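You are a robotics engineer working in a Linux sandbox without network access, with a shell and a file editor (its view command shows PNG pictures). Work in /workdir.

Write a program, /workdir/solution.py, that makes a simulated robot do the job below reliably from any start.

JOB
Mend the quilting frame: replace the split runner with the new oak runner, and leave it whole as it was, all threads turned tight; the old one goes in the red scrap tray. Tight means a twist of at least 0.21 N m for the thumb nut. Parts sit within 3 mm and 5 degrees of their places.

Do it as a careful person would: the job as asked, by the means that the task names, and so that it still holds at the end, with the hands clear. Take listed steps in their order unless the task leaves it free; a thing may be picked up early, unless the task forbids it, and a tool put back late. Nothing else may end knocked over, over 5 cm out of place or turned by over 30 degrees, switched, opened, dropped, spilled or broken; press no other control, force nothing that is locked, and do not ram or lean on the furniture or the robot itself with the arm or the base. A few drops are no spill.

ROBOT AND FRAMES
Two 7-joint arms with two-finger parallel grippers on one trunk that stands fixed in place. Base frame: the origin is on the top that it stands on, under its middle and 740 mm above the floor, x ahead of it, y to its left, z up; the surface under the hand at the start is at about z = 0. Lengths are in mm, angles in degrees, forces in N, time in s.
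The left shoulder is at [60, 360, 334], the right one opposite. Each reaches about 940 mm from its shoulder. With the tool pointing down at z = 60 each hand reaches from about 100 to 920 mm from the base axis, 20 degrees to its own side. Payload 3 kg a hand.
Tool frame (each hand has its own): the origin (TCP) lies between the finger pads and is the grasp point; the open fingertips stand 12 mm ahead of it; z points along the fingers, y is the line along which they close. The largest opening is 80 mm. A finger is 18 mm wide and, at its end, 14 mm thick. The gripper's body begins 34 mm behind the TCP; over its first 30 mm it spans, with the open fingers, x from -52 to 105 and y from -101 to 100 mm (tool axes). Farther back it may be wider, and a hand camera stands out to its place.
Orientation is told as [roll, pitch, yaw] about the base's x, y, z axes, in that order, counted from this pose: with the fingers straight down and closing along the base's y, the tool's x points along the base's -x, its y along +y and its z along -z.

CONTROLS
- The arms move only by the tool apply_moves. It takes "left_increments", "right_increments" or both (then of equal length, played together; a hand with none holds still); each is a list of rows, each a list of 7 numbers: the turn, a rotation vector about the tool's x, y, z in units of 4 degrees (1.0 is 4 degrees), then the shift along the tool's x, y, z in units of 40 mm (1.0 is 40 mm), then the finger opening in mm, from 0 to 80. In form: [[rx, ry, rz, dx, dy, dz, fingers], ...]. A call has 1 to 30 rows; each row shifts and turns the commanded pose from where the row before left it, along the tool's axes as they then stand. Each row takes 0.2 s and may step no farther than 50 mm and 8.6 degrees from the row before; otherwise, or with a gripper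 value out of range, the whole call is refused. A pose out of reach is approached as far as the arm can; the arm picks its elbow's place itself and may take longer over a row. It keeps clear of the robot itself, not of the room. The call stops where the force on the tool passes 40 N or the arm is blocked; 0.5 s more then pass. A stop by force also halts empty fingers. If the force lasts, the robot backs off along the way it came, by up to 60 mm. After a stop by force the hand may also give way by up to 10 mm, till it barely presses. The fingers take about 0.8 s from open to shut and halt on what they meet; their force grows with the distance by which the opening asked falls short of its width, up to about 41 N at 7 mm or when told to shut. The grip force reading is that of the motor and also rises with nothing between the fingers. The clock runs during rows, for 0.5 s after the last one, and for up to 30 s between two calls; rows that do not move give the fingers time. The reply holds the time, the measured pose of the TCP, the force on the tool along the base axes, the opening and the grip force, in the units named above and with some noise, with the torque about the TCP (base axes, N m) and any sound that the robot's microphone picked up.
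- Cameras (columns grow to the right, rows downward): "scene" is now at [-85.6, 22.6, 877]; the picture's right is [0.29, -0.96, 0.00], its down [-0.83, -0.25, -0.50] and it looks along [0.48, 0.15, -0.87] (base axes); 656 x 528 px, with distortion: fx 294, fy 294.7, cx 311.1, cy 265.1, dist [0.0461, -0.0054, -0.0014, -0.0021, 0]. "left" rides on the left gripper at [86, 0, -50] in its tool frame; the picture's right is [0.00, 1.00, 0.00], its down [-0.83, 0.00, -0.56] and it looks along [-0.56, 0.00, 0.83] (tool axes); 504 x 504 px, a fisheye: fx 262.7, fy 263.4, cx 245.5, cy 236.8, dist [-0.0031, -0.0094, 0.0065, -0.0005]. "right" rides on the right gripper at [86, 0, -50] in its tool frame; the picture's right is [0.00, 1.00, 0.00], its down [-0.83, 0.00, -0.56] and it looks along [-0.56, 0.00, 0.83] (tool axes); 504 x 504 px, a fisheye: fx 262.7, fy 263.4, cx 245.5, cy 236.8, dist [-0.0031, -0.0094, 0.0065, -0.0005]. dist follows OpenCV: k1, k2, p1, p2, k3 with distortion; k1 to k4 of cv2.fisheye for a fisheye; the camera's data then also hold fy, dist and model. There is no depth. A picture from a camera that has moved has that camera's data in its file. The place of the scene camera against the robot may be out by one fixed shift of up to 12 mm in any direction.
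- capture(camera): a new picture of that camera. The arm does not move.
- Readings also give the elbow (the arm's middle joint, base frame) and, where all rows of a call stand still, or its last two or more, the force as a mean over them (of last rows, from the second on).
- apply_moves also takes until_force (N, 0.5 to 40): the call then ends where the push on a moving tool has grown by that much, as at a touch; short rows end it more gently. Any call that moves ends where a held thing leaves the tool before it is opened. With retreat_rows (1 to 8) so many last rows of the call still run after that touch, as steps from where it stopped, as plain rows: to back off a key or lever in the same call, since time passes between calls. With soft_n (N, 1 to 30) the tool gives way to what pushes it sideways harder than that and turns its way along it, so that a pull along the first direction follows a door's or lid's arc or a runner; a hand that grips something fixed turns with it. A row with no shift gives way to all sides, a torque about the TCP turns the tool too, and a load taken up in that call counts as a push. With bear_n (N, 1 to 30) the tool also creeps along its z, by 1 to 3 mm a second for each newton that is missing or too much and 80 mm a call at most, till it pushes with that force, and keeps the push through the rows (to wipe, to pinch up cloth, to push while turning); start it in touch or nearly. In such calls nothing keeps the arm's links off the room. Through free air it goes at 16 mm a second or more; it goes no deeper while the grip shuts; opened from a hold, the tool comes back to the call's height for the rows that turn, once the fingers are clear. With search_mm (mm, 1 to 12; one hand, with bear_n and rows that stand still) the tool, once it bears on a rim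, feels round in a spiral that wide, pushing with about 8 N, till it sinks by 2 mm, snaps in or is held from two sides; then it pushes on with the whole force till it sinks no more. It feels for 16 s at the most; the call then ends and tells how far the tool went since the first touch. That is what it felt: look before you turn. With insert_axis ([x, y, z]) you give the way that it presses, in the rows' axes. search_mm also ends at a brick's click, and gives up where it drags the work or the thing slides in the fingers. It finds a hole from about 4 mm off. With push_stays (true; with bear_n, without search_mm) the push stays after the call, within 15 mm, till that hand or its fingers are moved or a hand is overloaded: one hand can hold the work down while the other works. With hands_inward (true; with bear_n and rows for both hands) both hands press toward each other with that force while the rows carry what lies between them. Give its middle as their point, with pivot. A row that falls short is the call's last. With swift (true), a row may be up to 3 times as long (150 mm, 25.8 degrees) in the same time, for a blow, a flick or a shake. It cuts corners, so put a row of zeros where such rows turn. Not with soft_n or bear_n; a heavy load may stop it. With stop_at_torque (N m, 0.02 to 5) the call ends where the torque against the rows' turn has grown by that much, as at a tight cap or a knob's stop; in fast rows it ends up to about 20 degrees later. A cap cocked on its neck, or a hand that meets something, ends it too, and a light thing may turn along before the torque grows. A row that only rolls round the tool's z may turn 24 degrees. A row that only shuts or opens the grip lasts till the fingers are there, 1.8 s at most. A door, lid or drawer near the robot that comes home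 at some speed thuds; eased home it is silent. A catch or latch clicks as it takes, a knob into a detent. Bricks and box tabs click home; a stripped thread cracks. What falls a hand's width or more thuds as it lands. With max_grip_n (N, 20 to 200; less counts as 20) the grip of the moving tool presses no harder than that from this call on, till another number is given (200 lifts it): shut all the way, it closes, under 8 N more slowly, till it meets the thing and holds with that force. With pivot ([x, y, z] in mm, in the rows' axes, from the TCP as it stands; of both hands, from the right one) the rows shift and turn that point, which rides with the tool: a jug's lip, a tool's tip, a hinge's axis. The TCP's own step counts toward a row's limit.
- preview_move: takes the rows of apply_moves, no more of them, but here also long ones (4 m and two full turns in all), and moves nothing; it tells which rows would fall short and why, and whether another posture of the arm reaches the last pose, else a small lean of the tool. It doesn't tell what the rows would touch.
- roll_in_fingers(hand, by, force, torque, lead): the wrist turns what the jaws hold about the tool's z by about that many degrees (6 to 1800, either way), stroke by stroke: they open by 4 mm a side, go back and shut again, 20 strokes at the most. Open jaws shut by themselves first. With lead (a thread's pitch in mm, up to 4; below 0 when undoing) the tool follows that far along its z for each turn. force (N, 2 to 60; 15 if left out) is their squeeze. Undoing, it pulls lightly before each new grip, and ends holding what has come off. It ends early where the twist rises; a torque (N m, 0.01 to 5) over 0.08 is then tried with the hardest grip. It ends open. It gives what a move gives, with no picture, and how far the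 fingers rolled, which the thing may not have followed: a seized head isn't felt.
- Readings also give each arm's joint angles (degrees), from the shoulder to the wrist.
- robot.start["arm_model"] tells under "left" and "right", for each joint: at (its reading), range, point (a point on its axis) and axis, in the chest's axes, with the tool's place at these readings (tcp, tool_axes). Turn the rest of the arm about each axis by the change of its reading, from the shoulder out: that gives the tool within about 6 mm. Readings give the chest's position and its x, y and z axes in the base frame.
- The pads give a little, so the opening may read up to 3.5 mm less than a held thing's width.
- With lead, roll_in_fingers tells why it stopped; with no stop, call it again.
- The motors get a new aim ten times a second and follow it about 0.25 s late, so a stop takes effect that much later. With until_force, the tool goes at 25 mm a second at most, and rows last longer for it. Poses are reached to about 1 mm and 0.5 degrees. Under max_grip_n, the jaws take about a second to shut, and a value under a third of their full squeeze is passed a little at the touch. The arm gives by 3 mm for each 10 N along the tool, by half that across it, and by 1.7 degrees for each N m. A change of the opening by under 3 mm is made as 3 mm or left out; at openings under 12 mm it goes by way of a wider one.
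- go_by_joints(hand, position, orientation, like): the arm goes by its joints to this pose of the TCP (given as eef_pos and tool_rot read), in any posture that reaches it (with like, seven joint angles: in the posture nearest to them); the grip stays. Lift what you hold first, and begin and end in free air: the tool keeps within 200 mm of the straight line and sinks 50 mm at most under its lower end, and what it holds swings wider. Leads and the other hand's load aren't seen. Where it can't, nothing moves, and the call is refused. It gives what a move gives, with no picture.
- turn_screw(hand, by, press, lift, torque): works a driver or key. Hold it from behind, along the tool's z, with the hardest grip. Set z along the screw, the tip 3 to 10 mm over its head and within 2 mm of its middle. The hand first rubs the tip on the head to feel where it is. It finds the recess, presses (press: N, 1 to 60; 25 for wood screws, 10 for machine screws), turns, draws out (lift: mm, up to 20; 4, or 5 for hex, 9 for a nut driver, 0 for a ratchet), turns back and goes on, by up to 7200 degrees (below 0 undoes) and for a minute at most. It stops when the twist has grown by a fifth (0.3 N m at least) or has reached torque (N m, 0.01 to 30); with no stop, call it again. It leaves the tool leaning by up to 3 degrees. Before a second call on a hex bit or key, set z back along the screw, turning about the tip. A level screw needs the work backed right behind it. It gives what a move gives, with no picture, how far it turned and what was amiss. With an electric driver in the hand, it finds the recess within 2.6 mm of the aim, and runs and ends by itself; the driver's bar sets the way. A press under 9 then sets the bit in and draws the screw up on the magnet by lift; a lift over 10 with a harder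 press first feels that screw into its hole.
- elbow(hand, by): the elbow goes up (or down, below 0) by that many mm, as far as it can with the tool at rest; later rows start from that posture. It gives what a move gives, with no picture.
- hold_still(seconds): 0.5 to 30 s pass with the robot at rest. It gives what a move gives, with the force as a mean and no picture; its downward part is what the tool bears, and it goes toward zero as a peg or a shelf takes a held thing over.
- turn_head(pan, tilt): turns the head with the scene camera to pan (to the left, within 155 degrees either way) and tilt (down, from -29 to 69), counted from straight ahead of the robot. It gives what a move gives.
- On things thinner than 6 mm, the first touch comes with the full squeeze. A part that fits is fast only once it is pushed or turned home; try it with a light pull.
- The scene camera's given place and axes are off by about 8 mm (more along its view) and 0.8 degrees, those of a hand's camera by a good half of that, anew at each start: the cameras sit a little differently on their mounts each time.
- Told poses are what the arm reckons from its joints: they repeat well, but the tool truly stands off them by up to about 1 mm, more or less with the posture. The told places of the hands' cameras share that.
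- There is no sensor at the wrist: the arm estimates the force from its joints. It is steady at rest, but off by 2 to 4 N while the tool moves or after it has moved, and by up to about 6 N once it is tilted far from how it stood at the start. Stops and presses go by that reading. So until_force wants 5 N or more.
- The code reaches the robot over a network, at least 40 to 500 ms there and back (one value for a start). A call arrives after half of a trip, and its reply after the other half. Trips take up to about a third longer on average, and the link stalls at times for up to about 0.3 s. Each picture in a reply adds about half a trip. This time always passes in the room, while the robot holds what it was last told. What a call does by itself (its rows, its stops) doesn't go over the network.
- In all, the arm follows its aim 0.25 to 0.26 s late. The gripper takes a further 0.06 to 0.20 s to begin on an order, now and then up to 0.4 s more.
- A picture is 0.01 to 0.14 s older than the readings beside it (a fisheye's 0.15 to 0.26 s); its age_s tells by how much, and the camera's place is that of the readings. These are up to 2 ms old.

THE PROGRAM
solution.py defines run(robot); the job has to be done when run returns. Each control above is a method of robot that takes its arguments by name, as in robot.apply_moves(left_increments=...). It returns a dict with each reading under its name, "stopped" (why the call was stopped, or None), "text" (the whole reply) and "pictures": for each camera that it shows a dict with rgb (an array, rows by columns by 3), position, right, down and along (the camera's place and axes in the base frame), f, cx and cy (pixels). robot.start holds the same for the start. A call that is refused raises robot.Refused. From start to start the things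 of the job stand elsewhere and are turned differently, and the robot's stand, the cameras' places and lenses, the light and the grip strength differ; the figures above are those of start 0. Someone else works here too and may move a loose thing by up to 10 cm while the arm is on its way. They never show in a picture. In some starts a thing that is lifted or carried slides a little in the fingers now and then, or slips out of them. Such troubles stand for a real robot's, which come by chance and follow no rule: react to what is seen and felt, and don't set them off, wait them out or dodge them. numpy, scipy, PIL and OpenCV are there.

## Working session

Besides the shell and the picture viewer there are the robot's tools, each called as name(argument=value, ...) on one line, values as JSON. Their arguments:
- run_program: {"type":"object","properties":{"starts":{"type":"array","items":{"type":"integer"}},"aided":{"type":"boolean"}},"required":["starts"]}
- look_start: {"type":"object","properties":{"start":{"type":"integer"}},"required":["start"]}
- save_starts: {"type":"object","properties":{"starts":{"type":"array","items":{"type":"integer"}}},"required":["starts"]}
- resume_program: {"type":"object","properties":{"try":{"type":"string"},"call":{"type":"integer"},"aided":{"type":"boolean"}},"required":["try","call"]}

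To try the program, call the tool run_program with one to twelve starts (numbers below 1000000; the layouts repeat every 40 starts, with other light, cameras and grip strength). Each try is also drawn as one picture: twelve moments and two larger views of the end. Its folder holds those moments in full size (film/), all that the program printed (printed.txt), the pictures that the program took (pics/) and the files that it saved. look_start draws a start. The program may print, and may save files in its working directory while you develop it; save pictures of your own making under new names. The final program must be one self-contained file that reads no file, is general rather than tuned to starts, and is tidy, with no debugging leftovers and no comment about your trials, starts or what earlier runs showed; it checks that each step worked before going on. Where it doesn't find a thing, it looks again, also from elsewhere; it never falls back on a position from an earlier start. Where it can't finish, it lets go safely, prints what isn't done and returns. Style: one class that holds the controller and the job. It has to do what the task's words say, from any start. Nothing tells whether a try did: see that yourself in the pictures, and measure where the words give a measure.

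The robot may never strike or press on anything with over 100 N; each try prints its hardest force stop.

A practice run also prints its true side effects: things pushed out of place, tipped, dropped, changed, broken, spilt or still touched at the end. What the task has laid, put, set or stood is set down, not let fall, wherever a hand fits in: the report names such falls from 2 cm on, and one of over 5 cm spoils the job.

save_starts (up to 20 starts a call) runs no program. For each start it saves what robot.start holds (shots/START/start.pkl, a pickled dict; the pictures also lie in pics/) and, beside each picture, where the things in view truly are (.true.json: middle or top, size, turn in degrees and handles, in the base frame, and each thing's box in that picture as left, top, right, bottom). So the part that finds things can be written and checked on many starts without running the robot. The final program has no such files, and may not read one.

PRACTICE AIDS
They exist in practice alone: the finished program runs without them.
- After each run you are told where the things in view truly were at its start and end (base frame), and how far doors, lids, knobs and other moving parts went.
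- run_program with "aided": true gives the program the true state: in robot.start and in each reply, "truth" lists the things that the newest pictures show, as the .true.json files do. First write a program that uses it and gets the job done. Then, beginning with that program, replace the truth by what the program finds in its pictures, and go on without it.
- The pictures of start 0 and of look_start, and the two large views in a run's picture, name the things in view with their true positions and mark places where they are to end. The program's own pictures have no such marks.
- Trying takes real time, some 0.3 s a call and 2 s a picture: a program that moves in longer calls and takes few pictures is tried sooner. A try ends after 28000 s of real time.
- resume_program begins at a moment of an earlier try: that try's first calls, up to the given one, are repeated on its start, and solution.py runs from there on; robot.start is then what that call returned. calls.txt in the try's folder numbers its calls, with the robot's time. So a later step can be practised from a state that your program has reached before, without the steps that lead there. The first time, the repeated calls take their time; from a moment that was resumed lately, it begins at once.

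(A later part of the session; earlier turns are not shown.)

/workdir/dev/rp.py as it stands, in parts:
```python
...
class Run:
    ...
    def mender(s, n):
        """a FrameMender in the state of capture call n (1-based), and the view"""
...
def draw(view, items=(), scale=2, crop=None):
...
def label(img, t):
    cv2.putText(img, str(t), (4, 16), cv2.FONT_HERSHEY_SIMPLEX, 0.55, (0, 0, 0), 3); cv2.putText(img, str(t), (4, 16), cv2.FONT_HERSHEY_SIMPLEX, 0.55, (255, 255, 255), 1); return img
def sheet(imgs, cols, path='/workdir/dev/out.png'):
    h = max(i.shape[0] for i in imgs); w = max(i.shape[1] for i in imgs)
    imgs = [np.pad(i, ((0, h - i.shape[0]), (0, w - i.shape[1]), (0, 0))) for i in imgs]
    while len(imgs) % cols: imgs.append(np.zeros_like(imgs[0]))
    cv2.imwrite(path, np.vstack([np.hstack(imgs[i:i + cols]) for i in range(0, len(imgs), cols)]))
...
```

```bash
cd /workdir/dev; sed -n 420,800p src/b_job.py
```

```text
        thing.spot = best[1]
        if best[0] > 4 * AWKWARD:
            raise RuntimeError(f'there is no room to lay {thing.name} down')

    def job_strain(self, stand):
        """How awkward the whole job would be with the frame standing so."""
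        total, gone = 0.0, []
        for thing in (*self.nuts, *self.stretchers, self.split):
            gone.append(thing)
            goals = self.goals(thing, 'tray', stand) if thing is self.split else []
            total += self.best_grip(thing, stand @ thing.seat, goals, self.obstacles([*gone, self.tray], stand)).cost
        obstacles = self.obstacles([*gone, self.new], stand)
        return total + self.best_grip(self.new, self.new.pose, self.goals(self.new, 'seat', stand), obstacles).cost

    def best_slide(self, stand, axis, distance):
        """The bar, and the grip on it, by which the frame is best slid along one of its axes."""
        end = stand @ nudge(distance * np.eye(6)[axis])
        bars = self.stretchers if axis == 0 else (self.sound, self.split, self.new)
        bars = [bar for bar in bars if bar.mounted]
        if not bars:
            return SimpleNamespace(cost=np.inf)
        obstacles, options = self.obstacles(frame=False), []
        for bar, hand, yaw in product(bars, HANDS, (0, 180)):
            grip = pose(z=-19 if axis else -15, yaw=yaw)
            tools = [place @ bar.seat @ np.linalg.inv(grip) for place in (stand, end)]
            wrists = [self.station(hand, tool)[3] for tool in tools]
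            cost = sum(self.strain(hand, tool, obstacles) for tool in tools) + 100 * (abs(wrists[0] - wrists[1]) > 90)
            cost += (bar.seat[axis, 3] * distance < 0) + 2 * (hand not in self.calibrated)
            options.append(SimpleNamespace(bar=bar, hand=hand, tool=tools[0], grip=grip, cost=cost))
        best = min(options, key=lambda option: option.cost)
        rim = np.vstack([carry(pose(0, s * STUD_Y, FOOT_TOP), footprint(RUNNER)) for s in SIDES]
                        + [carry(pose(x, 0, 0, yaw), footprint(STRETCHER) * [1, 1.3, 1])
                           for x, yaw in ((-STUD_X, 90), (0, 0), (STUD_X, 90))])
        gaps = [self.gap(carry(stand @ nudge(way * np.eye(6)[axis]), rim), obstacles)
                for way in np.linspace(0, distance, 8)]
        best.cost += 5 * max(0, min(20, gaps[0] - 2) - min(gaps))
        best.cost += max(0, self.on_map('beyond', carry(end, rim)).max() - 130)
        return best

    def plan_slides(self, strain):
        """The shortest slides of the frame, each (axis, distance), that leave little strain for where it then stands."""
        def effort(slides):
            return sum(4 + abs(distance) / 40 for _, distance in slides)

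        steps = [d for d in range(-210, 211, 30) if d]
        plans = [[]] + [[(axis, d)] for axis in (0, 1) for d in steps]
        plans += [[(axis, a), (1 - axis, b)] for axis in (0, 1) for a in steps for b in steps]
        best = (np.inf, [])
        for slides in sorted(plans, key=effort):
            cost, stand = effort(slides), self.stand
            if cost + 4 >= best[0]:
                break
            for axis, distance in slides:
                cost += self.best_slide(stand, axis, distance).cost
                stand = stand @ nudge(distance * np.eye(6)[axis])
            if cost + 4 < best[0]:
                best = min(best, (cost + strain(stand), slides), key=lambda option: option[0])
        return best[1]

    # ------------------------------------------------------------ seeing

    def frame_model(self):
        return [(STAND, np.eye(4))] + [(thing.form, thing.seat) for thing in self.parts if thing.mounted]

    def look(self, hand):
        """A view from a hand's camera; it also follows what the hand holds."""
        self.pause(hand)
        view = view_of(self.call('capture', camera=hand)['pictures'][hand], self.correction[hand])
        view.hand = view.told @ np.linalg.inv(self.mount[hand])
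        self.bias[hand] = np.linalg.inv(self.reading(hand)) @ view.hand
        view.blocks = [(hand_solids(self.state[hand + '_grip_width']), view.hand)]
        thing = self.held[hand]
        if thing is not None:
            self.follow(view, thing)
            view.blocks.append((thing.form.solids, view.hand @ thing.grip))
        return view

    def follow(self, view, thing):
        """Measures how a held part sits in the fingers: once as it is taken, and then by how its look changes."""
        model, to_hand = [(thing.form, np.eye(4))], np.linalg.inv(view.hand)
        if thing.looks is None:
            spread = (0.3, 1, 0.6, 0.1, 0.1, 1) if thing.form is NUT else (3, 2, 0.5, 0.5, 0.5, 2)
            thing.grip = to_hand @ fit([view], model, view.hand @ thing.grip, spread, (2, 2, 1, 0.5)).pose
            thing.looks = to_hand @ fit([view], model, view.hand @ thing.grip, IN_FINGERS, (1, 0.5, 0.5)).pose
            thing.first_looks = thing.looks
            return
        before, prior = view.hand @ thing.looks, view.hand @ thing.first_looks
        result = fit([view], model, before, IN_FINGERS, (2, 1, 0.5, 0.5), prior)
        points = seen_edges(view, model, result.pose)[:, :3]
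        moves = project(view, carry(result.pose, points)) - project(view, carry(before, points))
        if result.score > 0.55 and np.percentile(np.linalg.norm(moves, axis=1), 80) < 0.8:
            return
        starts = [view.hand @ pose(0, 0, z, 0, pitch) @ thing.looks for z, pitch in product((0, -3, -6), (-8, 0, 8))]
        results = [fit([view], model, start, IN_FINGERS, (5, 5, 3, 2, 1, 0.5), prior) for start in starts]
        looks = to_hand @ max([result] + results, key=lambda found: found.score * found.support).pose
        thing.grip, thing.looks = looks @ np.linalg.inv(thing.looks) @ thing.grip, looks

    def behind(self, view, model):
        """The view, less what these parts of the frame cover in it."""
        blocks = [(form.solids, self.stand @ seat) for form, seat in model]
        return SimpleNamespace(**{**vars(view), 'blocks': view.blocks + blocks})

    def recognise(self, view, model, guess, radius, cell, turn=40, spread=LEVEL, allowed=lambda place: True):
        """The best fit of a model within radius of a guess, and turn degrees of its heading."""
        extent = max(np.abs(seat[:2, 3]).max() + form.half[0] for form, seat in model)
        yaws = [0] if turn == 0 else np.arange(-turn, turn + 1e-6, 100 * cell / extent)
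        starts = [guess] + search(view, model, guess[:3, 3], radius, heading(guess) + np.array(yaws), cell, 4)
        results = [fit([view], model, start, spread, (cell + 1, cell + 1, 2, 1, 1)) for start in starts]
        return max(results, key=lambda found: found.score * found.support * allowed(found.pose)
                   * (1.25 if apart(found.pose, guess) < 8 else 1))

    def see_frame(self, view, radius=130):
        """Finds the frame, as far as it is built, in a hand's view."""
        model = self.frame_model()
        result = fit([view], model, levelled(self.stand, 0), LEVEL, (3, 2, 1, 1))
        if result.score < 0.72 or apart(result.pose, self.stand) > 3:
            result = self.recognise(view, model, levelled(self.stand, 0), radius, 2.5)
        if result.score < 0.6 or result.support < 40:
            return False
        self.stand = levelled(result.pose, result.pose[2, 3])
        return True

    def unclaimed(self, thing, place):
        """Whether a place is none at which another part of the same size is known to be."""
        likes = [other for other in self.parts if other is not thing and other.grip is None and not other.lost
                 and np.array_equal(other.form.half, thing.form.half) and self.where(other) is not None]
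        return all(np.any(np.abs(difference(self.where(other), place)[:3]) > thing.form.half * [1.5, 1.5, 1.2])
                   for other in likes)

    def is_red(self, view, place):
        """Whether it is red inside the rim of a tray at this place."""
        edges = moved(place, seen_edges(view, [(TRAY, np.eye(4))], place))
        inside = (edges[:, :3] + 12 * edges[:, 6:9])[edges[:, 2] > place[2, 3] + 10]
        colours = sample(view.image, project(view, inside)[None])[0] if len(inside) else np.zeros((1, 3))
        return np.mean(colours[:, 0] > 1.8 * colours[:, 1]) > 0.6

    def see_loose(self, view, thing, radius=130, turn=40):
        """Finds a part that is neither mounted nor held."""
        def allowed(place):
            return self.is_red(view, place) if thing is self.tray else self.unclaimed(thing, place)

        view, far = self.behind(view, self.frame_model()), not hasattr(view, 'hand')
        cell, spread = (4.0, FAR) if far else (2.0, FLAT if thing is self.tray else LEVEL)
        guess = thing.pose if thing.fallen else levelled(thing.pose, 0)
        result = self.recognise(view, [(thing.form, np.eye(4))], guess, radius, cell, 0 if thing.form is NUT else turn,
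                                spread, allowed)
        if (result.score < (0.62 if far or thing is self.tray else 0.7) or result.doubt[:2].max() > 0.8 * cell
                or result.support < (16 if thing.form is NUT else 30) or not allowed(result.pose)):
            return False
        thing.pose = result.pose if thing.fallen else levelled(result.pose, 0 if far else result.pose[2, 3])
        return True

    def see_mounted(self, view, thing, spread=(1, 1, 3, 2, 2, 0.5)):
        """The fit of one part on the frame, by itself."""
        others = [(other.form, other.seat) for other in self.parts if other.mounted and other is not thing]
        return fit([self.behind(view, others)], [(thing.form, np.eye(4))], self.where(thing), spread, (2, 2, 1, 1))

    def sits(self, view, thing):
        """Whether a part is seen at its seat."""
        result = self.see_mounted(view, thing)
        error = difference(self.where(thing), result.pose)
        return (result.score > 0.5 and np.linalg.norm(error[:3]) < 2.5
                and (thing.form is NUT or np.abs(error[3:]).max() < 2))

    def studs(self, view):
        """The stand's pose by the studs and the nuts on them, for the bars have play."""
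        fast = [(form, seat) for form, seat in self.frame_model() if form is STAND or form is NUT]
        bars = [(form, seat) for form, seat in self.frame_model() if form is not STAND and form is not NUT]
        result = fit([self.behind(view, bars)], fast, self.stand, (0.4, 0.4, 0.1, 0.01, 0.01, 0.15), (1, 0.7, 0.7))
        return levelled(result.pose, self.stand[2, 3])

    def vantage(self, place, z, yaws, hands=HANDS):
        """The hand and pose nearest to above a place from which it can look."""
        obstacles, shifts = self.obstacles(), range(-160, 161, 40)
        options = [(np.hypot(x, y) / 20 + 3 * (hand not in self.calibrated), hand, pose(*place + [x, y], z, yaw))
                   for hand, yaw, x, y in product(hands, yaws, shifts, shifts)]
        return min(options, key=lambda option: option[0] + self.strain(*option[1:], obstacles, 20.0))[1:]

    def calibrate(self, hand):
        """Finds how a hand's camera truly sits, from views of the frame from four sides."""
        views, matches, mounts = [], [], []
        first, height = self.station(hand, self.stand)[0] - HANDS[hand] * (WRIST[1] - 15), 0.0
        for k, (side, z) in enumerate([(0, 230), (70, 180), (-70, 180), (0, 230), (70, 200)]):
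            yaw = first + HANDS[hand] * 67.5 * k
            place = carry(pose(*self.stand[:2, 3], 0, yaw), [0, side, 0])[:2]
            self.travel(hand, self.vantage(place, z, [yaw], [hand])[1])
            view = self.look(hand)
            mounts.append(difference(self.mount[hand], np.linalg.inv(self.reading(hand)) @ view.told))
            for z in height + np.array([0, 7, -7, 14, -14, 21, -21]):
                found = self.recognise(view, self.frame_model(), raised(self.stand, z), 130, 3.0, spread=LOOSE)
                found = fit([view], self.frame_model(), found.pose, LOOSE, (3, 2, 1, 1))
                if found.score > 0.68:
                    break
            else:
                continue
            height = found.pose[2, 3]
            if views and apart(found.pose, self.stand) > 30:
                views, matches = [], []
            self.stand = levelled(found.pose, 0)
            if self.split.mounted and not self.calibrated and self.redness(view, found.pose) < 0:
                self.stand, found.pose = self.stand @ pose(yaw=180), found.pose @ pose(yaw=180)
            views.append(view)
            matches.append(match(view, self.frame_model(), found.pose, 1))
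        if len(views) < 4:
            return False
        prior, stand, correction = self.stand, self.stand, self.correction[hand]
        for widen in (4, 1, 0, 0, 0):
            matches = [SimpleNamespace(**{**vars(m), 'window': np.full(len(m.window), 1.5 * widen)}) if widen
                       else match(m.view, self.frame_model(), stand, 1) for m in matches]
            result = solve(matches, stand, prior, (30, 30, 0.1, 0.05, 0.05, 5), correction)
            stand, correction = result.pose, result.correction
            for view in views:
                view.camera = view.told @ nudge(correction)
        if result.score < 0.7:
            return False
        self.stand, self.correction[hand] = levelled(stand, 0), correction
        self.mount[hand] = self.mount[hand] @ nudge(np.mean(mounts, 0))
        self.calibrated.add(hand)
        return True

    def redness(self, view, stand):
        """How much redder the runner taken for the sound one is than that taken for the split one, which is grey."""
        top = np.array([(x, y, 18) for x in range(-80, 81, 8) for y in (-12.5, -6, 6, 12.5)])
        colours = [sample(view.image, project(view, carry(stand @ bar.seat, top))[None])[0]
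                   for bar in (self.sound, self.split)]
        sound, split = (np.median((colour[:, 0] + 10) / (colour[:, 1] + 10)) for colour in colours)
        return sound - split

    def ready(self, hand):
        if hand not in self.calibrated and not any(self.calibrate(hand) for _ in range(3)):
            raise RuntimeError(f'the {hand} camera could not be checked against the frame')

    def scene_view(self):
        for hand in HANDS:
            self.rest(hand)
        view = view_of(self.call('capture', camera='scene')['pictures']['scene'], self.correction['scene'])
        self.see_leaflet(view)
        return view

    def see_leaflet(self, view):
        found = find_leaflet(view)
        self.leaflet = self.leaflet if found is None else found

    def find_frame(self):
        """Looks for the frame all over the table with the scene camera, turning the head if need be."""
        pan, tilt = self.state['head pan, tilt']
        for turn in (0, 30, -30):
            if turn:
                self.call('turn_head', pan=pan + turn, tilt=tilt)
            guess = pose(*MAP_MIDDLE) if self.stand is None else levelled(self.stand, 0)
            result = self.recognise(self.scene_view(), self.frame_model(), guess, 480, 4.0, 90, FAR)
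            if result.score > 0.55:
                self.stand = levelled(result.pose, 0)
                return
        raise RuntimeError('the frame was not found')

    def overlook(self, place, z, yaws):
        """A view from above a place."""
        hand, tool = self.vantage(place, z, yaws)
        self.ready(hand)
        self.travel(hand, tool)
        return self.look(hand)

    def sight(self, thing=None):
        """Finds a loose part, or the frame, from high above it, and from other sides and places if need be."""
        for attempt, shift in enumerate([(0, 0), (0, 0), (200, 0), (0, 200), (0, -200), (-200, 0), (0, 0)]):
            if attempt == 6:
                if thing is None:
                    self.find_frame()
                else:
                    self.see_loose(self.scene_view(), thing, 480, 90)
            place = self.stand if thing is None else thing.pose
            view = self.overlook(place[:2, 3] + shift, 240, heading(place) + 90 * attempt + np.array([0, 180]))
            if self.see_frame(view, 250) if thing is None else self.see_loose(view, thing, 280, 90):
                return view
        raise RuntimeError(f'{"the frame" if thing is None else thing.name} was not found')

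    def find_lost(self, thing):
        """Finds a part that has slipped out, at whatever height it has come to rest, by views from two sides."""
        model, nut = [(thing.form, np.eye(4))], thing.form is NUT
        yaws = [0] if nut else heading(thing.pose) + np.arange(-90, 90, 250 / thing.form.half[0])
        for attempt, shift in enumerate([(0, 0), (0, 0), (200, 0), (0, 200), (0, -200), (-200, 0)]):
            middle, views = thing.pose[:2, 3] + shift, []
            for side in (0, 90):
                views.append(self.overlook(middle, 220, heading(thing.pose) + 45 * attempt + side + np.array([0, 180])))
                self.see_frame(views[-1], 30)
            views = [self.behind(view, self.frame_model()) for view in views]
            results = []
            for view, z in product(views, (0, 14, 28, 42, 55, 68, 82, 94)):
                for start in search(view, model, np.r_[middle, z], 170, yaws, 2.5, 5 if nut else 2):
                    start = fit([view], model, start, FALLEN, (4, 3, 2)).pose
                    results.append(fit(views, model, start, FALLEN, (5, 4, 2, 1, 1)))
            results = [found for found in results if found.pose[2, 3] > -4 and self.unclaimed(thing, found.pose)]
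            best = max(results, key=lambda found: found.score ** 2 * found.support, default=None)
            if best is not None and best.score > 0.65 and best.support > (24 if nut else 60):
                thing.pose, thing.lost = best.pose, False
                thing.fallen = best.pose[2, 3] > 2.5
                return
        raise RuntimeError(f'{thing.name} was not found again')

    def survey(self):
        """Takes stock with the scene camera: the new runner, the tray, and where the table is bare."""
        view, model = self.scene_view(), self.frame_model()
        found = self.recognise(view, model, self.stand, 130, 4.0, spread=FAR)
        if apart(found.pose, self.stand) < 45 and not self.correction['scene'].any():
            matches = [match(view, model, found.pose, 4)]
            matches[0].window = 4 * matches[0].window
            self.correction['scene'] = solve(matches, self.stand, self.stand, [0.1] * 6, np.zeros(6)).correction
            view.camera = view.told @ nudge(self.correction['scene'])
            self.see_leaflet(view)
        elif apart(found.pose, self.stand) > 20 and found.score > 0.55:
            self.stand = levelled(found.pose, 0)
        for thing in (self.tray, self.new):
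            thing.pose = pose(*MAP_MIDDLE) if thing.pose is None else thing.pose
            if not self.see_loose(view, thing, 480, 90):
                self.sight(thing)
        maps = self.chart(view)
        if self.maps is not None:
            maps.beyond = self.maps.beyond
        self.maps = maps

    def chart(self, view):
        """Maps of the table: distances from what isn't bare table, from clutter, from tall things; and beyond the work."""
        colours, known = plan_view(view, MAP_MIDDLE, MAP_HALF, MAP_CELL, 0)
        axis = np.arange(-MAP_HALF, MAP_HALF + 1) * MAP_CELL
        points = np.stack([*np.meshgrid(axis + MAP_MIDDLE[0], axis + MAP_MIDDLE[1]), np.zeros(known.shape)], -1).reshape(-1, 3)
        eye = view.camera[:3, 3]
        rays = unit(points - eye)
        limbs = [(np.zeros(3), np.array([0, 0, 150.0]), 70)]
        for hand, shoulder in self.shoulder.items():
            elbow, tip = np.array(self.state[hand + '_elbow']), self.tool(hand)[:3, 3]
            limbs += [(shoulder * [1, 1, 0], shoulder, 140), (shoulder, elbow, 110), (elbow, tip + [0, 0, 200], 110),
                      (tip + [0, 0, 200], tip + [0, 0, 50], 135)]
        for first, second, radius in limbs:
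            for centre in np.linspace(first, second, 8):
                known &= (np.linalg.norm(np.cross(centre - eye, rays), axis=1) > radius).reshape(known.shape)
        things = [(form.solids, self.stand @ seat) for form, seat in self.frame_model()]
        things += [(thing.form.solids, thing.pose) for thing in self.parts if not thing.mounted and thing.pose is not None]
        for solids, matrix in things + ([] if self.leaflet is None else [(LEAFLET_SOLIDS, self.leaflet)]):
            known &= ~hidden(eye, points, matrix, solids, 14).reshape(known.shape)

        level = np.log(cv2.GaussianBlur(colours, (0, 0), 1.0) + 10)
        hue, light = level[..., 0] - level[..., 1], level.mean(2)
        near = np.linalg.norm(points[:, :2] - self.stand[:2, 3], axis=1).reshape(known.shape) < 350
        wood = known & near & (hue > np.median(hue[known & near & (hue > 0.2)]) - 0.1)
        hue, light = hue - np.median(hue[wood]), light - np.median(light[wood])
        mat = without_specks((hue < -0.45) & (light < 0.1) & (level[..., 1] > level[..., 2]))
        corners = np.vstack([carry(matrix, footprint(SimpleNamespace(half=solids[0].half))) for solids, matrix in things])
        corners = np.vstack([corners[:, :2], points[(mat & known).ravel(), :2], [(0, 0)]])
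        work = np.zeros(known.shape, np.uint8)
        cv2.fillConvexPoly(work, cv2.convexHull(((corners - MAP_MIDDLE) / MAP_CELL + MAP_HALF).astype(np.int32)), 1)

        known_wood = known & (distance_from(mat) > 10)
        strange = without_specks(known_wood & (np.abs(hue) > 0.13))
        other = without_specks(known_wood & ((np.abs(hue) > 0.09) | (light < -0.35)))
        tall = strange & (distance_from(without_specks(strange & (light > 0.15))) < 40)
        return SimpleNamespace(bare=distance_from(other | ~known), clutter=distance_from(strange) - distance_from(~strange),
                               tall=distance_from(tall) - distance_from(~tall), beyond=distance_from(work > 0))

    # ------------------------------------------------------------ taking and laying down

    def let_go(self, hand, z):
        """Opens the fingers and notes the part as lying at height z."""
        thing, self.held[hand] = self.held[hand], None
        thing.pose = levelled(self.tool(hand) @ thing.grip, z)
        thing.grip = thing.looks = None
        self.pause(hand, 2 * thing.form.half[1] + 7)

    def locate(self, view, thing):
        """Where a part is by a close view, or None."""
        if not thing.mounted:
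            return thing.pose if self.see_loose(view, thing) else None
        if not self.see_frame(view):
            return None
        result = self.see_mounted(view, thing, (1, 1, 0.1, 0.05, 0.05, 0.5))
        return levelled(result.pose, result.pose[2, 3])

    def approach(self, thing, choose):
        """Brings the open fingers round a part, looking again on the way; choose gives the grip for where it is."""
        choice = choose()
        for _ in range(8):
```

```bash
cd /workdir/dev; sed -n 800,1130p src/b_job.py; cat src/c_debug.py; cat build.sh; cat rp.py; cat ed.py
```

```text
        for _ in range(8):
            hand = choice.hand
            self.ready(hand)
            place, tool = self.where(thing), self.tool(hand)
            if apart(tool, choice.tool) > 25 or abs(wrap(heading(tool) - heading(choice.tool))) > 15:
                self.travel(hand, choice.tool)
            self.pause(hand, OPEN)
            over = choice.tool[2, 3] + (50 if choice.tool[2, 3] > 90 else 60)
            near = self.tool(hand)[2, 3] < over + 10
            found = self.locate(self.look(hand), thing)
            if found is None and thing.fallen:
                self.find_lost(thing)
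            elif found is None:
                self.sight(None if thing.mounted else thing)
            if found is None or apart(found, place) > 8 or (
                    thing.form is not NUT and abs(wrap(heading(found) - heading(place))) > 4):
                self.lift(hand)
                choice = choose()
                continue
            if thing.form is NUT:
                found = pose(*found[:3, 3], heading(choice.tool))
            choice.tool, choice.found = found @ np.linalg.inv(choice.grip), found
            if not near:
                self.glide(hand, raised(choice.tool, over))
                continue
            self.settle(hand, raised(choice.tool, found[2, 3] + thing.form.height + 17))
            if self.touch_down(hand, choice.tool[2, 3], 8.0) < choice.tool[2, 3] + 2:
                return choice
            self.lift(hand)
        raise RuntimeError(f'the fingers could not be brought round {thing.name}')

    def get_at(self, thing, target=None):
        """Brings the fingers round a part so as to suit its target, after sliding the frame if that is of help."""
        def choose(stand=None):
            obstacles = self.obstacles([thing, self.tray] if target == 'tray' else [thing], stand)
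            goals = [] if target is None else self.goals(thing, target, stand)
            return self.best_grip(thing, self.where(thing, stand), goals, obstacles)

        if choose().cost > AWKWARD and not thing.fallen:
            self.make_room(lambda stand: choose(stand).cost)
        return self.approach(thing, choose)

    def take(self, thing, target):
        """Picks a part up, off the frame or the table, for a target. Gives the hand that holds it."""
        if thing.lost:
            self.find_lost(thing)
        if target == 'spot':
            self.keep_spot(thing)
        choice = self.get_at(thing, target)
        hand = choice.hand
        if thing.mounted and thing.form is NUT:
            self.unscrew(hand, thing)
            thing.grip = pose(z=self.where(thing)[2, 3] - self.tool(hand)[2, 3])
        else:
            self.pause(hand, 0, max_grip_n=FULL)
            thing.grip = np.linalg.inv(self.tool(hand)) @ choice.found
        self.held[hand], thing.mounted, thing.fallen = thing, False, False
        self.look(hand)
        bottom = (self.tool(hand) @ thing.grip)[2, 3]
        if bottom > 20:
            self.draw_off(hand, pose(z=max(12, STUD_TOP + 6 - bottom)) @ self.tool(hand))
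        else:
            self.rise(hand, 12, 5.0)
        self.lift(hand)
        return hand

    def draw_off(self, hand, target):
        """Lifts the held part clear of the studs; sets it back and lets go if the frame comes along."""
        thing, start = self.held[hand], self.tool(hand)
        self.glide(hand, target, 5.0)
        if self.state[hand + '_contact_force'][2] < -4.5 and not self.see_frame(self.look(hand), 10):
            self.glide(hand, start, 3.0, until_force=15.0)
            self.let_go(hand, 0)
            if thing.form is NUT:
                thing.mounted, thing.seat = True, raised(thing.seat, STRETCHER_TOP + 3)
            thing.lost = not thing.mounted
            raise RuntimeError(f'{thing.name} clung to the frame')

    def lay_down(self, hand, target):
        """Sets the held part down on its spot or in the tray."""
        thing = self.held[hand]
        if target == 'tray':
            self.peek(hand, target, lambda view: self.see_loose(view, self.tray))
        else:
            self.keep_spot(thing)
        goal = self.best_goal(hand, thing.grip, self.goals(thing, target), self.obstacles([thing, self.tray]))[1]
        self.shunned.append(goal[:2, 3])
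        self.travel(hand, goal @ np.linalg.inv(thing.grip))
        self.look(hand)
        tool = goal @ np.linalg.inv(thing.grip)
        self.glide(hand, raised(tool, self.tool(hand)[2, 3]))
        self.rise(hand, tool[2, 3] + 12 - self.tool(hand)[2, 3], 5.0, until_force=12.0)
        height = self.touch_down(hand, tool[2, 3] - 6) - tool[2, 3]
        if height > 3:
            self.look(hand)
            tool = goal @ np.linalg.inv(thing.grip)
            height = self.touch_down(hand, tool[2, 3] - 6, 9.0) - tool[2, 3]
        if not -4.5 < height < 3:
            self.lift(hand)
            raise RuntimeError(f'there was no bare ground under {thing.name}')
        self.shunned.pop()
        self.let_go(hand, goal[2, 3])
        self.rise(hand, 60)
        thing.fallen, thing.spot = target == 'tray', None
        if not self.see_loose(self.look(hand), thing, 40) or apart(thing.pose, goal) > 15:
            thing.lost = True
            self.find_lost(thing)
            if target == 'tray' and np.any(np.abs(difference(goal, thing.pose)[:3]) > [25, 30, 4]):
                raise RuntimeError(f'{thing.name} does not lie in the tray')

    def peek(self, hand, target, see):
        """Looks past the held part at where it is to go, till that is seen where the hand expects it."""
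        thing = self.held[hand]
        back, height = (50, TRAVEL + 40) if target == 'tray' else (0, TRAVEL)
        for attempt in range(6):
            obstacles = self.obstacles([thing, self.tray])
            goal = self.best_goal(hand, thing.grip, self.goals(thing, target), obstacles)[1]
            above = levelled(goal @ np.linalg.inv(thing.grip), height + 20 * attempt)
            stops = [above @ pose(-back, s * (0 if thing.form is NUT else 120)) for s in SIDES]
            stops.sort(key=lambda stop: self.strain(hand, stop, obstacles) + apart(stop, self.stand) / 50)
            self.travel(hand, stops[0])
            view = self.look(hand)
            if see(view) and min(apart(goal, other) for other, _ in self.goals(thing, target)) < 15:
                return view
        raise RuntimeError(f'the place for {thing.name} was not found')

    def enter(self, hand, goal, mouth):
        """Lowers the held part, level, past a height at which a stud may catch it; in circles if it is caught."""
        thing = self.held[hand]
        for radius in (0, 1.6, 2.4):
            above = raised(goal, mouth + 4) @ np.linalg.inv(thing.grip)
            self.settle(hand, above)
            if radius:
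                self.touch_down(hand, above[2, 3] - 3)
                self.circle_down(hand, 4.0, radius)
            self.touch_down(hand, above[2, 3] - 10, 8.0)
            self.look(hand)
            if carry(self.tool(hand) @ thing.grip, 0.8 * footprint(thing.form))[:, 2].max() < mouth - 2.5:
                return True
        return False

    def put_on(self, hand):
        """Lowers the held part over its stud or studs, lets go and checks that it sits."""
        thing = self.held[hand]
        stand = self.studs(self.peek(hand, 'seat', self.see_frame))
        goal = self.best_goal(hand, thing.grip, self.goals(thing, 'seat', stand), self.obstacles([thing]))[1]

        def tool_at(height):
            return raised(goal, stand[2, 3] + height) @ np.linalg.inv(thing.grip)

        if thing.form is not NUT:
            self.glide(hand, tool_at(STUD_TOP + 24))
        self.glide(hand, tool_at(STUD_TOP + 4), 12.0)
        if not self.see_frame(self.look(hand)) or apart(self.stand, stand) > 2:
            raise RuntimeError('the frame has moved')
        mouths = [STUD_TOP] if thing.form is NUT else [STUD_TOP, STRETCHER_TOP]
        entered = all(self.enter(hand, goal, stand[2, 3] + mouth) for mouth in mouths)
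        home = tool_at(thing.seat[2, 3])[2, 3]
        if not entered or all(self.touch_down(hand, home - 5, force) > home + 2 for force in (5.0, 8.0)):
            self.look(hand)
            self.draw_off(hand, tool_at(STUD_TOP + 6))
            raise RuntimeError(f'{thing.name} did not go onto the studs')
        self.let_go(hand, goal[2, 3])
        thing.mounted, thing.spot = True, None
        if not self.seen_sitting(hand, thing):
            thing.mounted, thing.lost = False, True
            raise RuntimeError(f'{thing.name} does not sit in its place')

    def seen_sitting(self, hand, thing):
        """Lifts the hand off a part and checks its seat, by a second view if the first leaves doubt."""
        self.pause(hand, OPEN)
        self.lift(hand)
        view = self.look(hand)
        if self.see_frame(view) and self.sits(view, thing):
            return True
        view = self.overlook(self.where(thing)[:2, 3], TRAVEL + 30, heading(self.tool(hand)) + np.array([90, -90]))
        return self.see_frame(view) and self.sits(view, thing)

    def transfer(self, thing, target):
        """Brings a part to its 'spot', its 'seat' or the 'tray'; by way of a spot if that takes both hands."""
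        hand = next((hand for hand in HANDS if self.held[hand] is thing), None) or self.take(thing, target)
        if target != 'spot':
            obstacles = self.obstacles([thing, self.tray])
            cost, goal = self.best_goal(hand, thing.grip, self.goals(thing, target), obstacles)
            if cost > AWKWARD and self.best_grip(thing, goal, [], obstacles).hand != hand:
                self.lay_down(hand, 'spot')
                hand = self.take(thing, target)
        if target == 'seat':
            self.put_on(hand)
        else:
            self.lay_down(hand, target)

    # ------------------------------------------------------------ threads

    def turns(self, angle, climb, opening):
        """The steps that turn the hand about its own axis and lift it, by whole tenths of a mm."""
        count = max(1, int(np.ceil(abs(angle) / 25 - 0.02)))
        climbs = np.diff(np.round(np.linspace(0, climb, count + 1), 1))
        return [[0, 0, step, 0, 0, angle / count, opening] for step in climbs]

    def stroke(self, hand, nut, angle, squeeze):
        """Lets go of a nut, winds the wrist back, shuts on it again and turns it, anticlockwise seen from above."""
        wrist = self.state[hand + '_joint angles'][6]
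        room = WRIST[1] - wrist if angle * HANDS[hand] < 0 else wrist - WRIST[0]
        back = np.sign(angle) * np.clip(30 * np.ceil((abs(angle) - room) / 30), 0, STROKE - max(-20, room))
        start = nut.seat[2, 3]
        end = np.clip(start + PITCH * angle / 360, STRETCHER_TOP, THREAD_TOP)
        sag = (self.stand[2, 3] + start + 16 - self.tool(hand)[2, 3]) / 2
        steps = [[0] * 6 + [AJAR]] + self.turns(-back, sag, AJAR) + [[0] * 6 + [AJAR], [0] * 6 + [0]]
        if not self.play(hand, steps + self.turns(angle, end - start, 0), swift=True, max_grip_n=squeeze):
            self.pause(hand, OPEN)
            self.lift(hand)
            raise RuntimeError(f'the hand was stopped while it turned {nut.name}')
        nut.seat = raised(nut.seat, end)

    def unscrew(self, hand, nut):
        """Turns the nut between the fingers off its thread, with a turn to spare, and keeps hold of it."""
        for _ in range(int(np.ceil(((THREAD_TOP - nut.seat[2, 3]) / PITCH + 1) * 360 / STROKE))):
            self.stroke(hand, nut, STROKE, FULL)
        if self.see_mounted(self.look(hand), nut, (2, 2, 1, 0.1, 0.1, 1)).score < 0.4:
            self.pause(hand, OPEN)
            self.lift(hand)
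            nut.seat = raised(nut.seat, STRETCHER_TOP)
            raise RuntimeError(f'{nut.name} has not come up its thread')

    def held_twist(self, hand):
        """Opens the fingers and gives the twist that they had on the nut."""
        self.pause(hand)
        loaded = self.state[hand + '_ft_torque'][2]
        self.pause(hand, AJAR)
        return loaded - self.state[hand + '_ft_torque'][2]

    def tighten(self, nut):
        """Runs a nut down its stud, and turns it on in short strokes till it is felt to hold the twist."""
        hand = self.get_at(nut).hand
        while nut.seat[2, 3] > STRETCHER_TOP:
            left = (nut.seat[2, 3] - STRETCHER_TOP) / PITCH * 360
            self.stroke(hand, nut, -min(STROKE, left + 20), LIGHT)
        for angle, squeeze in [(8, FIRM)] * 8 + ([(90, LIGHT)] + [(8, FULL)] * 4) * 5:
            self.stroke(hand, nut, -angle, squeeze)
            twist = self.held_twist(hand)
            if twist >= TIGHT:
                break
        if not self.seen_sitting(hand, nut) or twist < TIGHT:
            raise RuntimeError(f'{nut.name} did not come tight')
        print(f'{nut.name} holds {twist:.2f} N m')

    # ------------------------------------------------------------ the job

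    def slide(self, axis, distance):
        """Slides the whole frame along one of its own axes, held by the middle of a bar, and notes how far."""
        bar = self.best_slide(self.stand, axis, distance).bar

        def choose():
            choice = self.best_slide(self.stand, axis, distance)
            choice.tool = self.stand @ bar.seat @ np.linalg.inv(choice.grip)
            return choice

        hand = self.approach(bar, choose).hand
        self.pause(hand, 0, max_grip_n=FULL)
        start, way = self.tool(hand), self.stand[:3, axis]
        self.glide(hand, pose(*(distance * way)) @ start, 7.0)
        gone = (self.tool(hand)[:3, 3] - start[:3, 3]) @ way
        self.stand = pose(*(gone * way)) @ self.stand
        if self.slid and self.slid[-1][0] == axis:
            gone += self.slid.pop()[1]
        if abs(gone) > 10:
            self.slid.append((axis, gone))
        self.pause(hand, OPEN)
        self.sight()

    def make_room(self, strain):
        for axis, distance in self.plan_slides(strain):
            self.slide(axis, distance)

    def prepare(self):
        """Finds everything, slides the frame to where the hands can get at it, and keeps spots for its parts."""
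        self.find_frame()
        self.ready(self.vantage(self.stand[:2, 3], 230, range(0, 360, 90))[0])
        self.survey()
        self.make_room(self.job_strain)
        if self.slid:
            self.survey()
        for thing in self.stretchers + self.nuts:
            self.keep_spot(thing)

    def slide_back(self):
        for axis, distance in self.slid[::-1]:
            self.slide(axis, -distance)
        if self.slid:
            raise RuntimeError('the frame did not slide all the way back')

    def steps(self):
        """The job as a list of (what is to be done, method, its arguments)."""
        steps = [('find the work', self.prepare, ())]
        steps += [(f'take {thing.name} off', self.transfer, (thing, 'spot')) for thing in self.nuts + self.stretchers]
        steps += [('put the split runner in the scrap tray', self.transfer, (self.split, 'tray'))]
        steps += [(f'put {bar.name} on', self.transfer, (bar, 'seat')) for bar in [self.new] + self.stretchers]
        for nut in self.nuts:
            steps += [(f'put {nut.name} on', self.transfer, (nut, 'seat')), (f'tighten {nut.name}', self.tighten, (nut,))]
        return steps + [('leave the frame where it stood', self.slide_back, ())]

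    def attempt(self, method, *arguments, times=10):
        """Does a step, again if it goes wrong. Tells whether it was done."""
        for _ in range(times):
            try:
                method(*arguments)
                return True
            except (RuntimeError, self.robot.Refused) as trouble:
                print(f'Setback: {trouble}.')
        return False

    def work(self):
        steps = self.steps()
        while steps and self.attempt(steps[0][1], *steps[0][2]):
            steps.pop(0)
        for hand in HANDS:
            if self.held[hand] is not None:
                self.attempt(self.transfer, self.held[hand], 'spot', times=3)
        for hand in HANDS:
            self.attempt(self.rest, hand, times=2)
        print('Not done: ' + '; '.join(step[0] for step in steps) + '.' if steps else 'The frame is mended.')


def run(robot):
    FrameMender(robot).work()


# ======== debug wrapper (development only)
import pickle as _pk, traceback as _tb, time as _tm
np.set_printoptions(precision=2, suppress=True, linewidth=220)
_LOG = dict(calls=[], looks=[])
_depth = [0]
_TR = []
_print = print
def print(*a):
    _TR.append(' '.join(map(str, a)))
    if a and isinstance(a[0], str) and (a[0].startswith(('Setback', 'Not done', 'The frame', 'Traceback')) or ' holds ' in a[0]):
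        _seen[a[0]] = _seen.get(a[0], 0) + 1
        if _seen[a[0]] <= 2 or a[0].startswith('Not'): _print(a[0][:200] if not a[0].startswith('Trace') else a[0][-900:])
_seen = {}
def _p(T): return 'None' if T is None else '(%.1f %.1f %.1f y%.1f)' % (*T[:3, 3], heading(T))
def _s(a):
    if isinstance(a, np.ndarray) and a.shape == (4, 4): return _p(a)
    if isinstance(a, SimpleNamespace):
        if hasattr(a, 'name'): return a.name
        if hasattr(a, 'image'): return 'view'
        if hasattr(a, 'score'): return 'fit%s s%.2f n%.0f d%.2f' % (_p(a.pose), a.score, a.support, a.doubt[:2].max())
        if hasattr(a, 'cost'): return '%s %s c%.1f' % (a.hand, _p(a.tool), a.cost)
        return 'ns'
    if isinstance(a, (float, np.floating)): return '%.2f' % a
    if isinstance(a, (list, tuple)): return '[' + ','.join(_s(x) for x in a[:4]) + ']'
    if callable(a): return 'f'
    return str(a)
def _wrap(name, extra=None, enter=False):
    old = getattr(FrameMender, name)
    def new(self, *a, **k):
        pre = '%7.1f #%-4d' % (self.state['time_s'], len(_LOG['calls'])) + ' ' * _depth[0]
        if enter: print(pre + '>' + name, *[_s(x) for x in a])
        _depth[0] += 1
        try: r = old(self, *a, **k)
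        finally: _depth[0] -= 1
        pre = '%7.1f #%-4d' % (self.state['time_s'], len(_LOG['calls'])) + ' ' * _depth[0]
        print(pre + name, *([] if enter else [_s(x) for x in a if not isinstance(x, list)]), '->', _s(r), extra(self, r, *a) if extra else '')
        return r
    setattr(FrameMender, name, new)
def _hand(self, r, h, *a): return '%s F%s w%.1f' % (_p(self.tool(h)), self.state[h + '_contact_force'], self.state[h + '_grip_width'])
for _n in 'transfer calibrate sight survey slide put_on lay_down take tighten find_lost'.split(): _wrap(_n, enter=True)
for _n in 'recognise see_mounted sits plan_slides see_loose redness held_twist'.split(): _wrap(_n)
_wrap('see_frame', lambda s, r, *a: _p(s.stand))
_wrap('studs', lambda s, r, *a: difference(s.stand, r))
_wrap('keep_spot', lambda s, r, t, *a: _p(t.spot))
_wrap('follow', lambda s, r, v, t: '%s looks %s' % (difference(pose(yaw=round(heading(t.grip) / 180) * 180), t.grip), difference(pose(yaw=round(heading(t.looks) / 180) * 180), t.looks)))
_wrap('settle', lambda s, r, h, t: difference(s.tool(h), t))
_wrap('see_leaflet', lambda s, r, *a: _p(s.leaflet)); _wrap('circle_down', _hand); _wrap('draw_off', _hand); _wrap('enter', lambda s, r, h, *a: 'top %.1f' % carry(s.tool(h) @ s.held[h].grip, 0.8 * footprint(s.held[h].form))[:, 2].max())
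_wrap('touch_down', _hand); _wrap('unscrew', _hand); _wrap('let_go', _hand)
_wrap('stroke', lambda s, r, h, *a: _hand(s, r, h) + ' g%.0f T%.2f q%.0f' % (s.state[h + '_grasp_force'], s.state[h + '_ft_torque'][2], s.state[h + '_joint angles'][6]))
_oc = FrameMender.call
def _call(self, name, **k):
    try: r = _oc(self, name, **k)
    except Exception as e:
        print('REFUSED', name, {a: b for a, b in k.items() if 'incr' not in a}, e); raise
    d = dict(r)
    if d.get('pictures'): d['pictures'] = {c: {**p, 'rgb': cv2.imencode('.png', p['rgb'])[1]} for c, p in d['pictures'].items()}
    snap = dict(stand=self.stand, corr=dict(self.correction), mount=dict(self.mount), maps=None,
                parts=[{a: b for a, b in vars(t).items() if a != 'form'} for t in self.parts]) if name == 'capture' else None
    _LOG['calls'].append((name, k, d, snap))
    snd = [l for l in r.get('text', '').split('\n') if 'sound' in l.lower() or 'heard' in l.lower()]
    if (r.get('stopped') and 'until_force' not in k) or snd: print('%7.1f #%-4d  !!' % (self.state['time_s'], len(_LOG['calls'])), name, r.get('stopped'), snd)
    return r
FrameMender.call = _call
def run(robot):
    _LOG['start'] = dict(robot.start); m = FrameMender(robot)
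    try: m.work()
    except Exception: print(_tb.format_exc())
    _LOG['maps'] = None if m.maps is None else vars(m.maps)
    _pk.dump(_LOG, open('log.pkl', 'wb'))
    print('END', m.state['time_s'], 'calls', len(_LOG['calls']), 'corr', m.correction)
    open('trace.txt', 'w').write('\n'.join(_TR) + '\n')
#!/bin/bash
cd /workdir/dev
if [ "$1" = final ]; then cat src/a_vision.py src/b_job.py > ../solution.py; else cat src/a_vision.py src/b_job.py src/c_debug.py > ../solution.py; fi
python3 -m py_compile ../solution.py && rm -rf ../__pycache__ && wc -l ../solution.py
"""replay helpers: R = Run('008_start43'); R.view(55); R.mender(55)"""
import pickle, glob, numpy as np, cv2, types, sys
from types import SimpleNamespace
src = open('/workdir/dev/src/a_vision.py').read() + open('/workdir/dev/src/b_job.py').read()
ns = {}
exec(compile(src, 'sol', 'exec'), ns)
globals().update({k: v for k, v in ns.items() if not k.startswith('__')})
np.set_printoptions(precision=2, suppress=True, linewidth=200)
def P(T): return 'None' if T is None else '(%.1f %.1f %.1f y%.1f)' % (*T[:3, 3], heading(T))
def F(r): return 'fit%s s%.2f n%.0f' % (P(r.pose), r.score, r.support)
class Run:
    def __init__(s, name):
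        s.dir = '/workdir/runs/' + name
        s.log = pickle.load(open(s.dir + '/log.pkl', 'rb'))
        s.calls = s.log['calls']
    def captures(s, cam=None):
        return [i + 1 for i, c in enumerate(s.calls) if c[0] == 'capture' and (cam is None or c[1]['camera'] == cam)]
    def state(s, n):
        st = dict(s.log['start'])
        for c in s.calls[:n]: st.update(c[2])
        return st
    def pic(s, n):
        name, k, d, snap = s.calls[n - 1]
        p = dict(d['pictures'][k['camera']]); p['rgb'] = cv2.imdecode(p['rgb'], 1)
        return k['camera'], p
    def mender(s, n):
        """a FrameMender in the state of capture call n (1-based), and the view"""
        m = FrameMender(SimpleNamespace(start=s.log['start']))
        m.state = s.state(n)
        name, k, d, snap = s.calls[n - 1]
        m.stand = snap['stand']; m.correction = dict(snap['corr']); m.mount = dict(snap['mount'])
        for t, v in zip(m.parts, snap['parts']):
            vars(t).update(v)
        cam, p = s.pic(n)
        view = view_of(p, m.correction[cam])
        m.calibrated = {h for h in HANDS if m.correction[h].any()}
        if s.log.get('maps'): m.maps = SimpleNamespace(**s.log['maps'])
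        if cam != 'scene':
            view.hand = view.told @ np.linalg.inv(m.mount[cam])
            m.bias[cam] = np.linalg.inv(m.reading(cam)) @ view.hand
            view.blocks = [(hand_solids(m.state[cam + '_grip_width']), view.hand)]
            for t in m.parts:
                if t.grip is not None:
                    m.held[cam] = t
        view.name = cam
        return m, view
def draw(view, items=(), scale=2, crop=None):
    img = cv2.resize(view.lens['rgb'], None, fx=scale, fy=scale, interpolation=cv2.INTER_CUBIC)[..., ::-1].copy()
    cols = [(0, 255, 0), (255, 0, 255), (255, 255, 0), (0, 255, 255)]
    for (model, where), col in zip(items, cols):
        e = moved(where, seen_edges(view, model, where))
        for u, v in project(view, e[:, :3]):
            cv2.circle(img, (int(((u + .5) * scale - .5) * 16), int(((v + .5) * scale - .5) * 16)), 16, col, -1, cv2.LINE_AA, 4)
    if crop: img = img[crop[1] * scale:crop[3] * scale, crop[0] * scale:crop[2] * scale]
    return img
def label(img, t):
    cv2.putText(img, str(t), (4, 16), cv2.FONT_HERSHEY_SIMPLEX, 0.55, (0, 0, 0), 3); cv2.putText(img, str(t), (4, 16), cv2.FONT_HERSHEY_SIMPLEX, 0.55, (255, 255, 255), 1); return img
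def sheet(imgs, cols, path='/workdir/dev/out.png'):
    h = max(i.shape[0] for i in imgs); w = max(i.shape[1] for i in imgs)
    imgs = [np.pad(i, ((0, h - i.shape[0]), (0, w - i.shape[1]), (0, 0))) for i in imgs]
    while len(imgs) % cols: imgs.append(np.zeros_like(imgs[0]))
    cv2.imwrite(path, np.vstack([np.hstack(imgs[i:i + cols]) for i in range(0, len(imgs), cols)]))
ONE = lambda form: [(form, np.eye(4))]
class Ed:
    def __init__(e, path='/workdir/dev/src/b_job.py'): e.path = path; e.s = open(path).read()
    def rep(e, old, new):
        assert e.s.count(old) == 1, (e.s.count(old), old)
        e.s = e.s.replace(old, new)
    def cut(e, start, end, new):
        assert e.s.count(start) == 1, (e.s.count(start), start)
        a = e.s.index(start); b = e.s.index(end, a)
        e.s = e.s[:a] + new + e.s[b:]
    def __enter__(e): return e
    def __exit__(e, t, *a):
        if t is None: open(e.path, 'w').write(e.s)
```

```bash
cd /workdir/dev; cp -r src src_v5; python3 - <<'E'
from rp import *
R=Run('013_start114'); ims=[]
for n in (321,324):
    m,v=R.mender(n); ims.append(label(draw(v,scale=1),n))
R=Run('013_start80')
for n in (860,863,868):
    m,v=R.mender(n); ims.append(label(draw(v,scale=1),n))
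sheet(ims,3)
E
ls /workdir/runs | head -100 | tr '\n' ' '; ls /workdir/runs/013_start114 /workdir/shots | head -60 | tr '\n' ' '
```

```text
002_start1 004_start2 005_start39 006_start2 007_start2 007_start22 007_start29 008_start40 008_start41 008_start42 008_start43 008_start44 008_start46 009_start40 009_start41 009_start42 009_start43 009_start44 009_start45 009_start47 009_start48 009_start49 009_start51 009_start52 009_start53 010_start54 010_start55 010_start56 010_start57 010_start58 010_start59 010_start60 010_start61 010_start62 010_start63 010_start64 010_start65 011_start65 012_start66 012_start67 012_start68 012_start69 012_start70 012_start71 012_start72 012_start73 012_start74 012_start75 012_start76 012_start77 013_start105 013_start107 013_start112 013_start114 013_start78 013_start79 013_start80 013_start85 013_start86 013_start88 013_start90 013_start96 /workdir/runs/013_start114: calls.txt film film.png log.pkl pics printed.txt solution.py trace.txt  /workdir/shots: 0 1 10 11 12 13 14 15 16 17 18 19 2 20 21 22 23 24 25 26 27 28 29 3 30 31 32 33 34 35 36 37 38 39 4 5 6 7 8 9 
```

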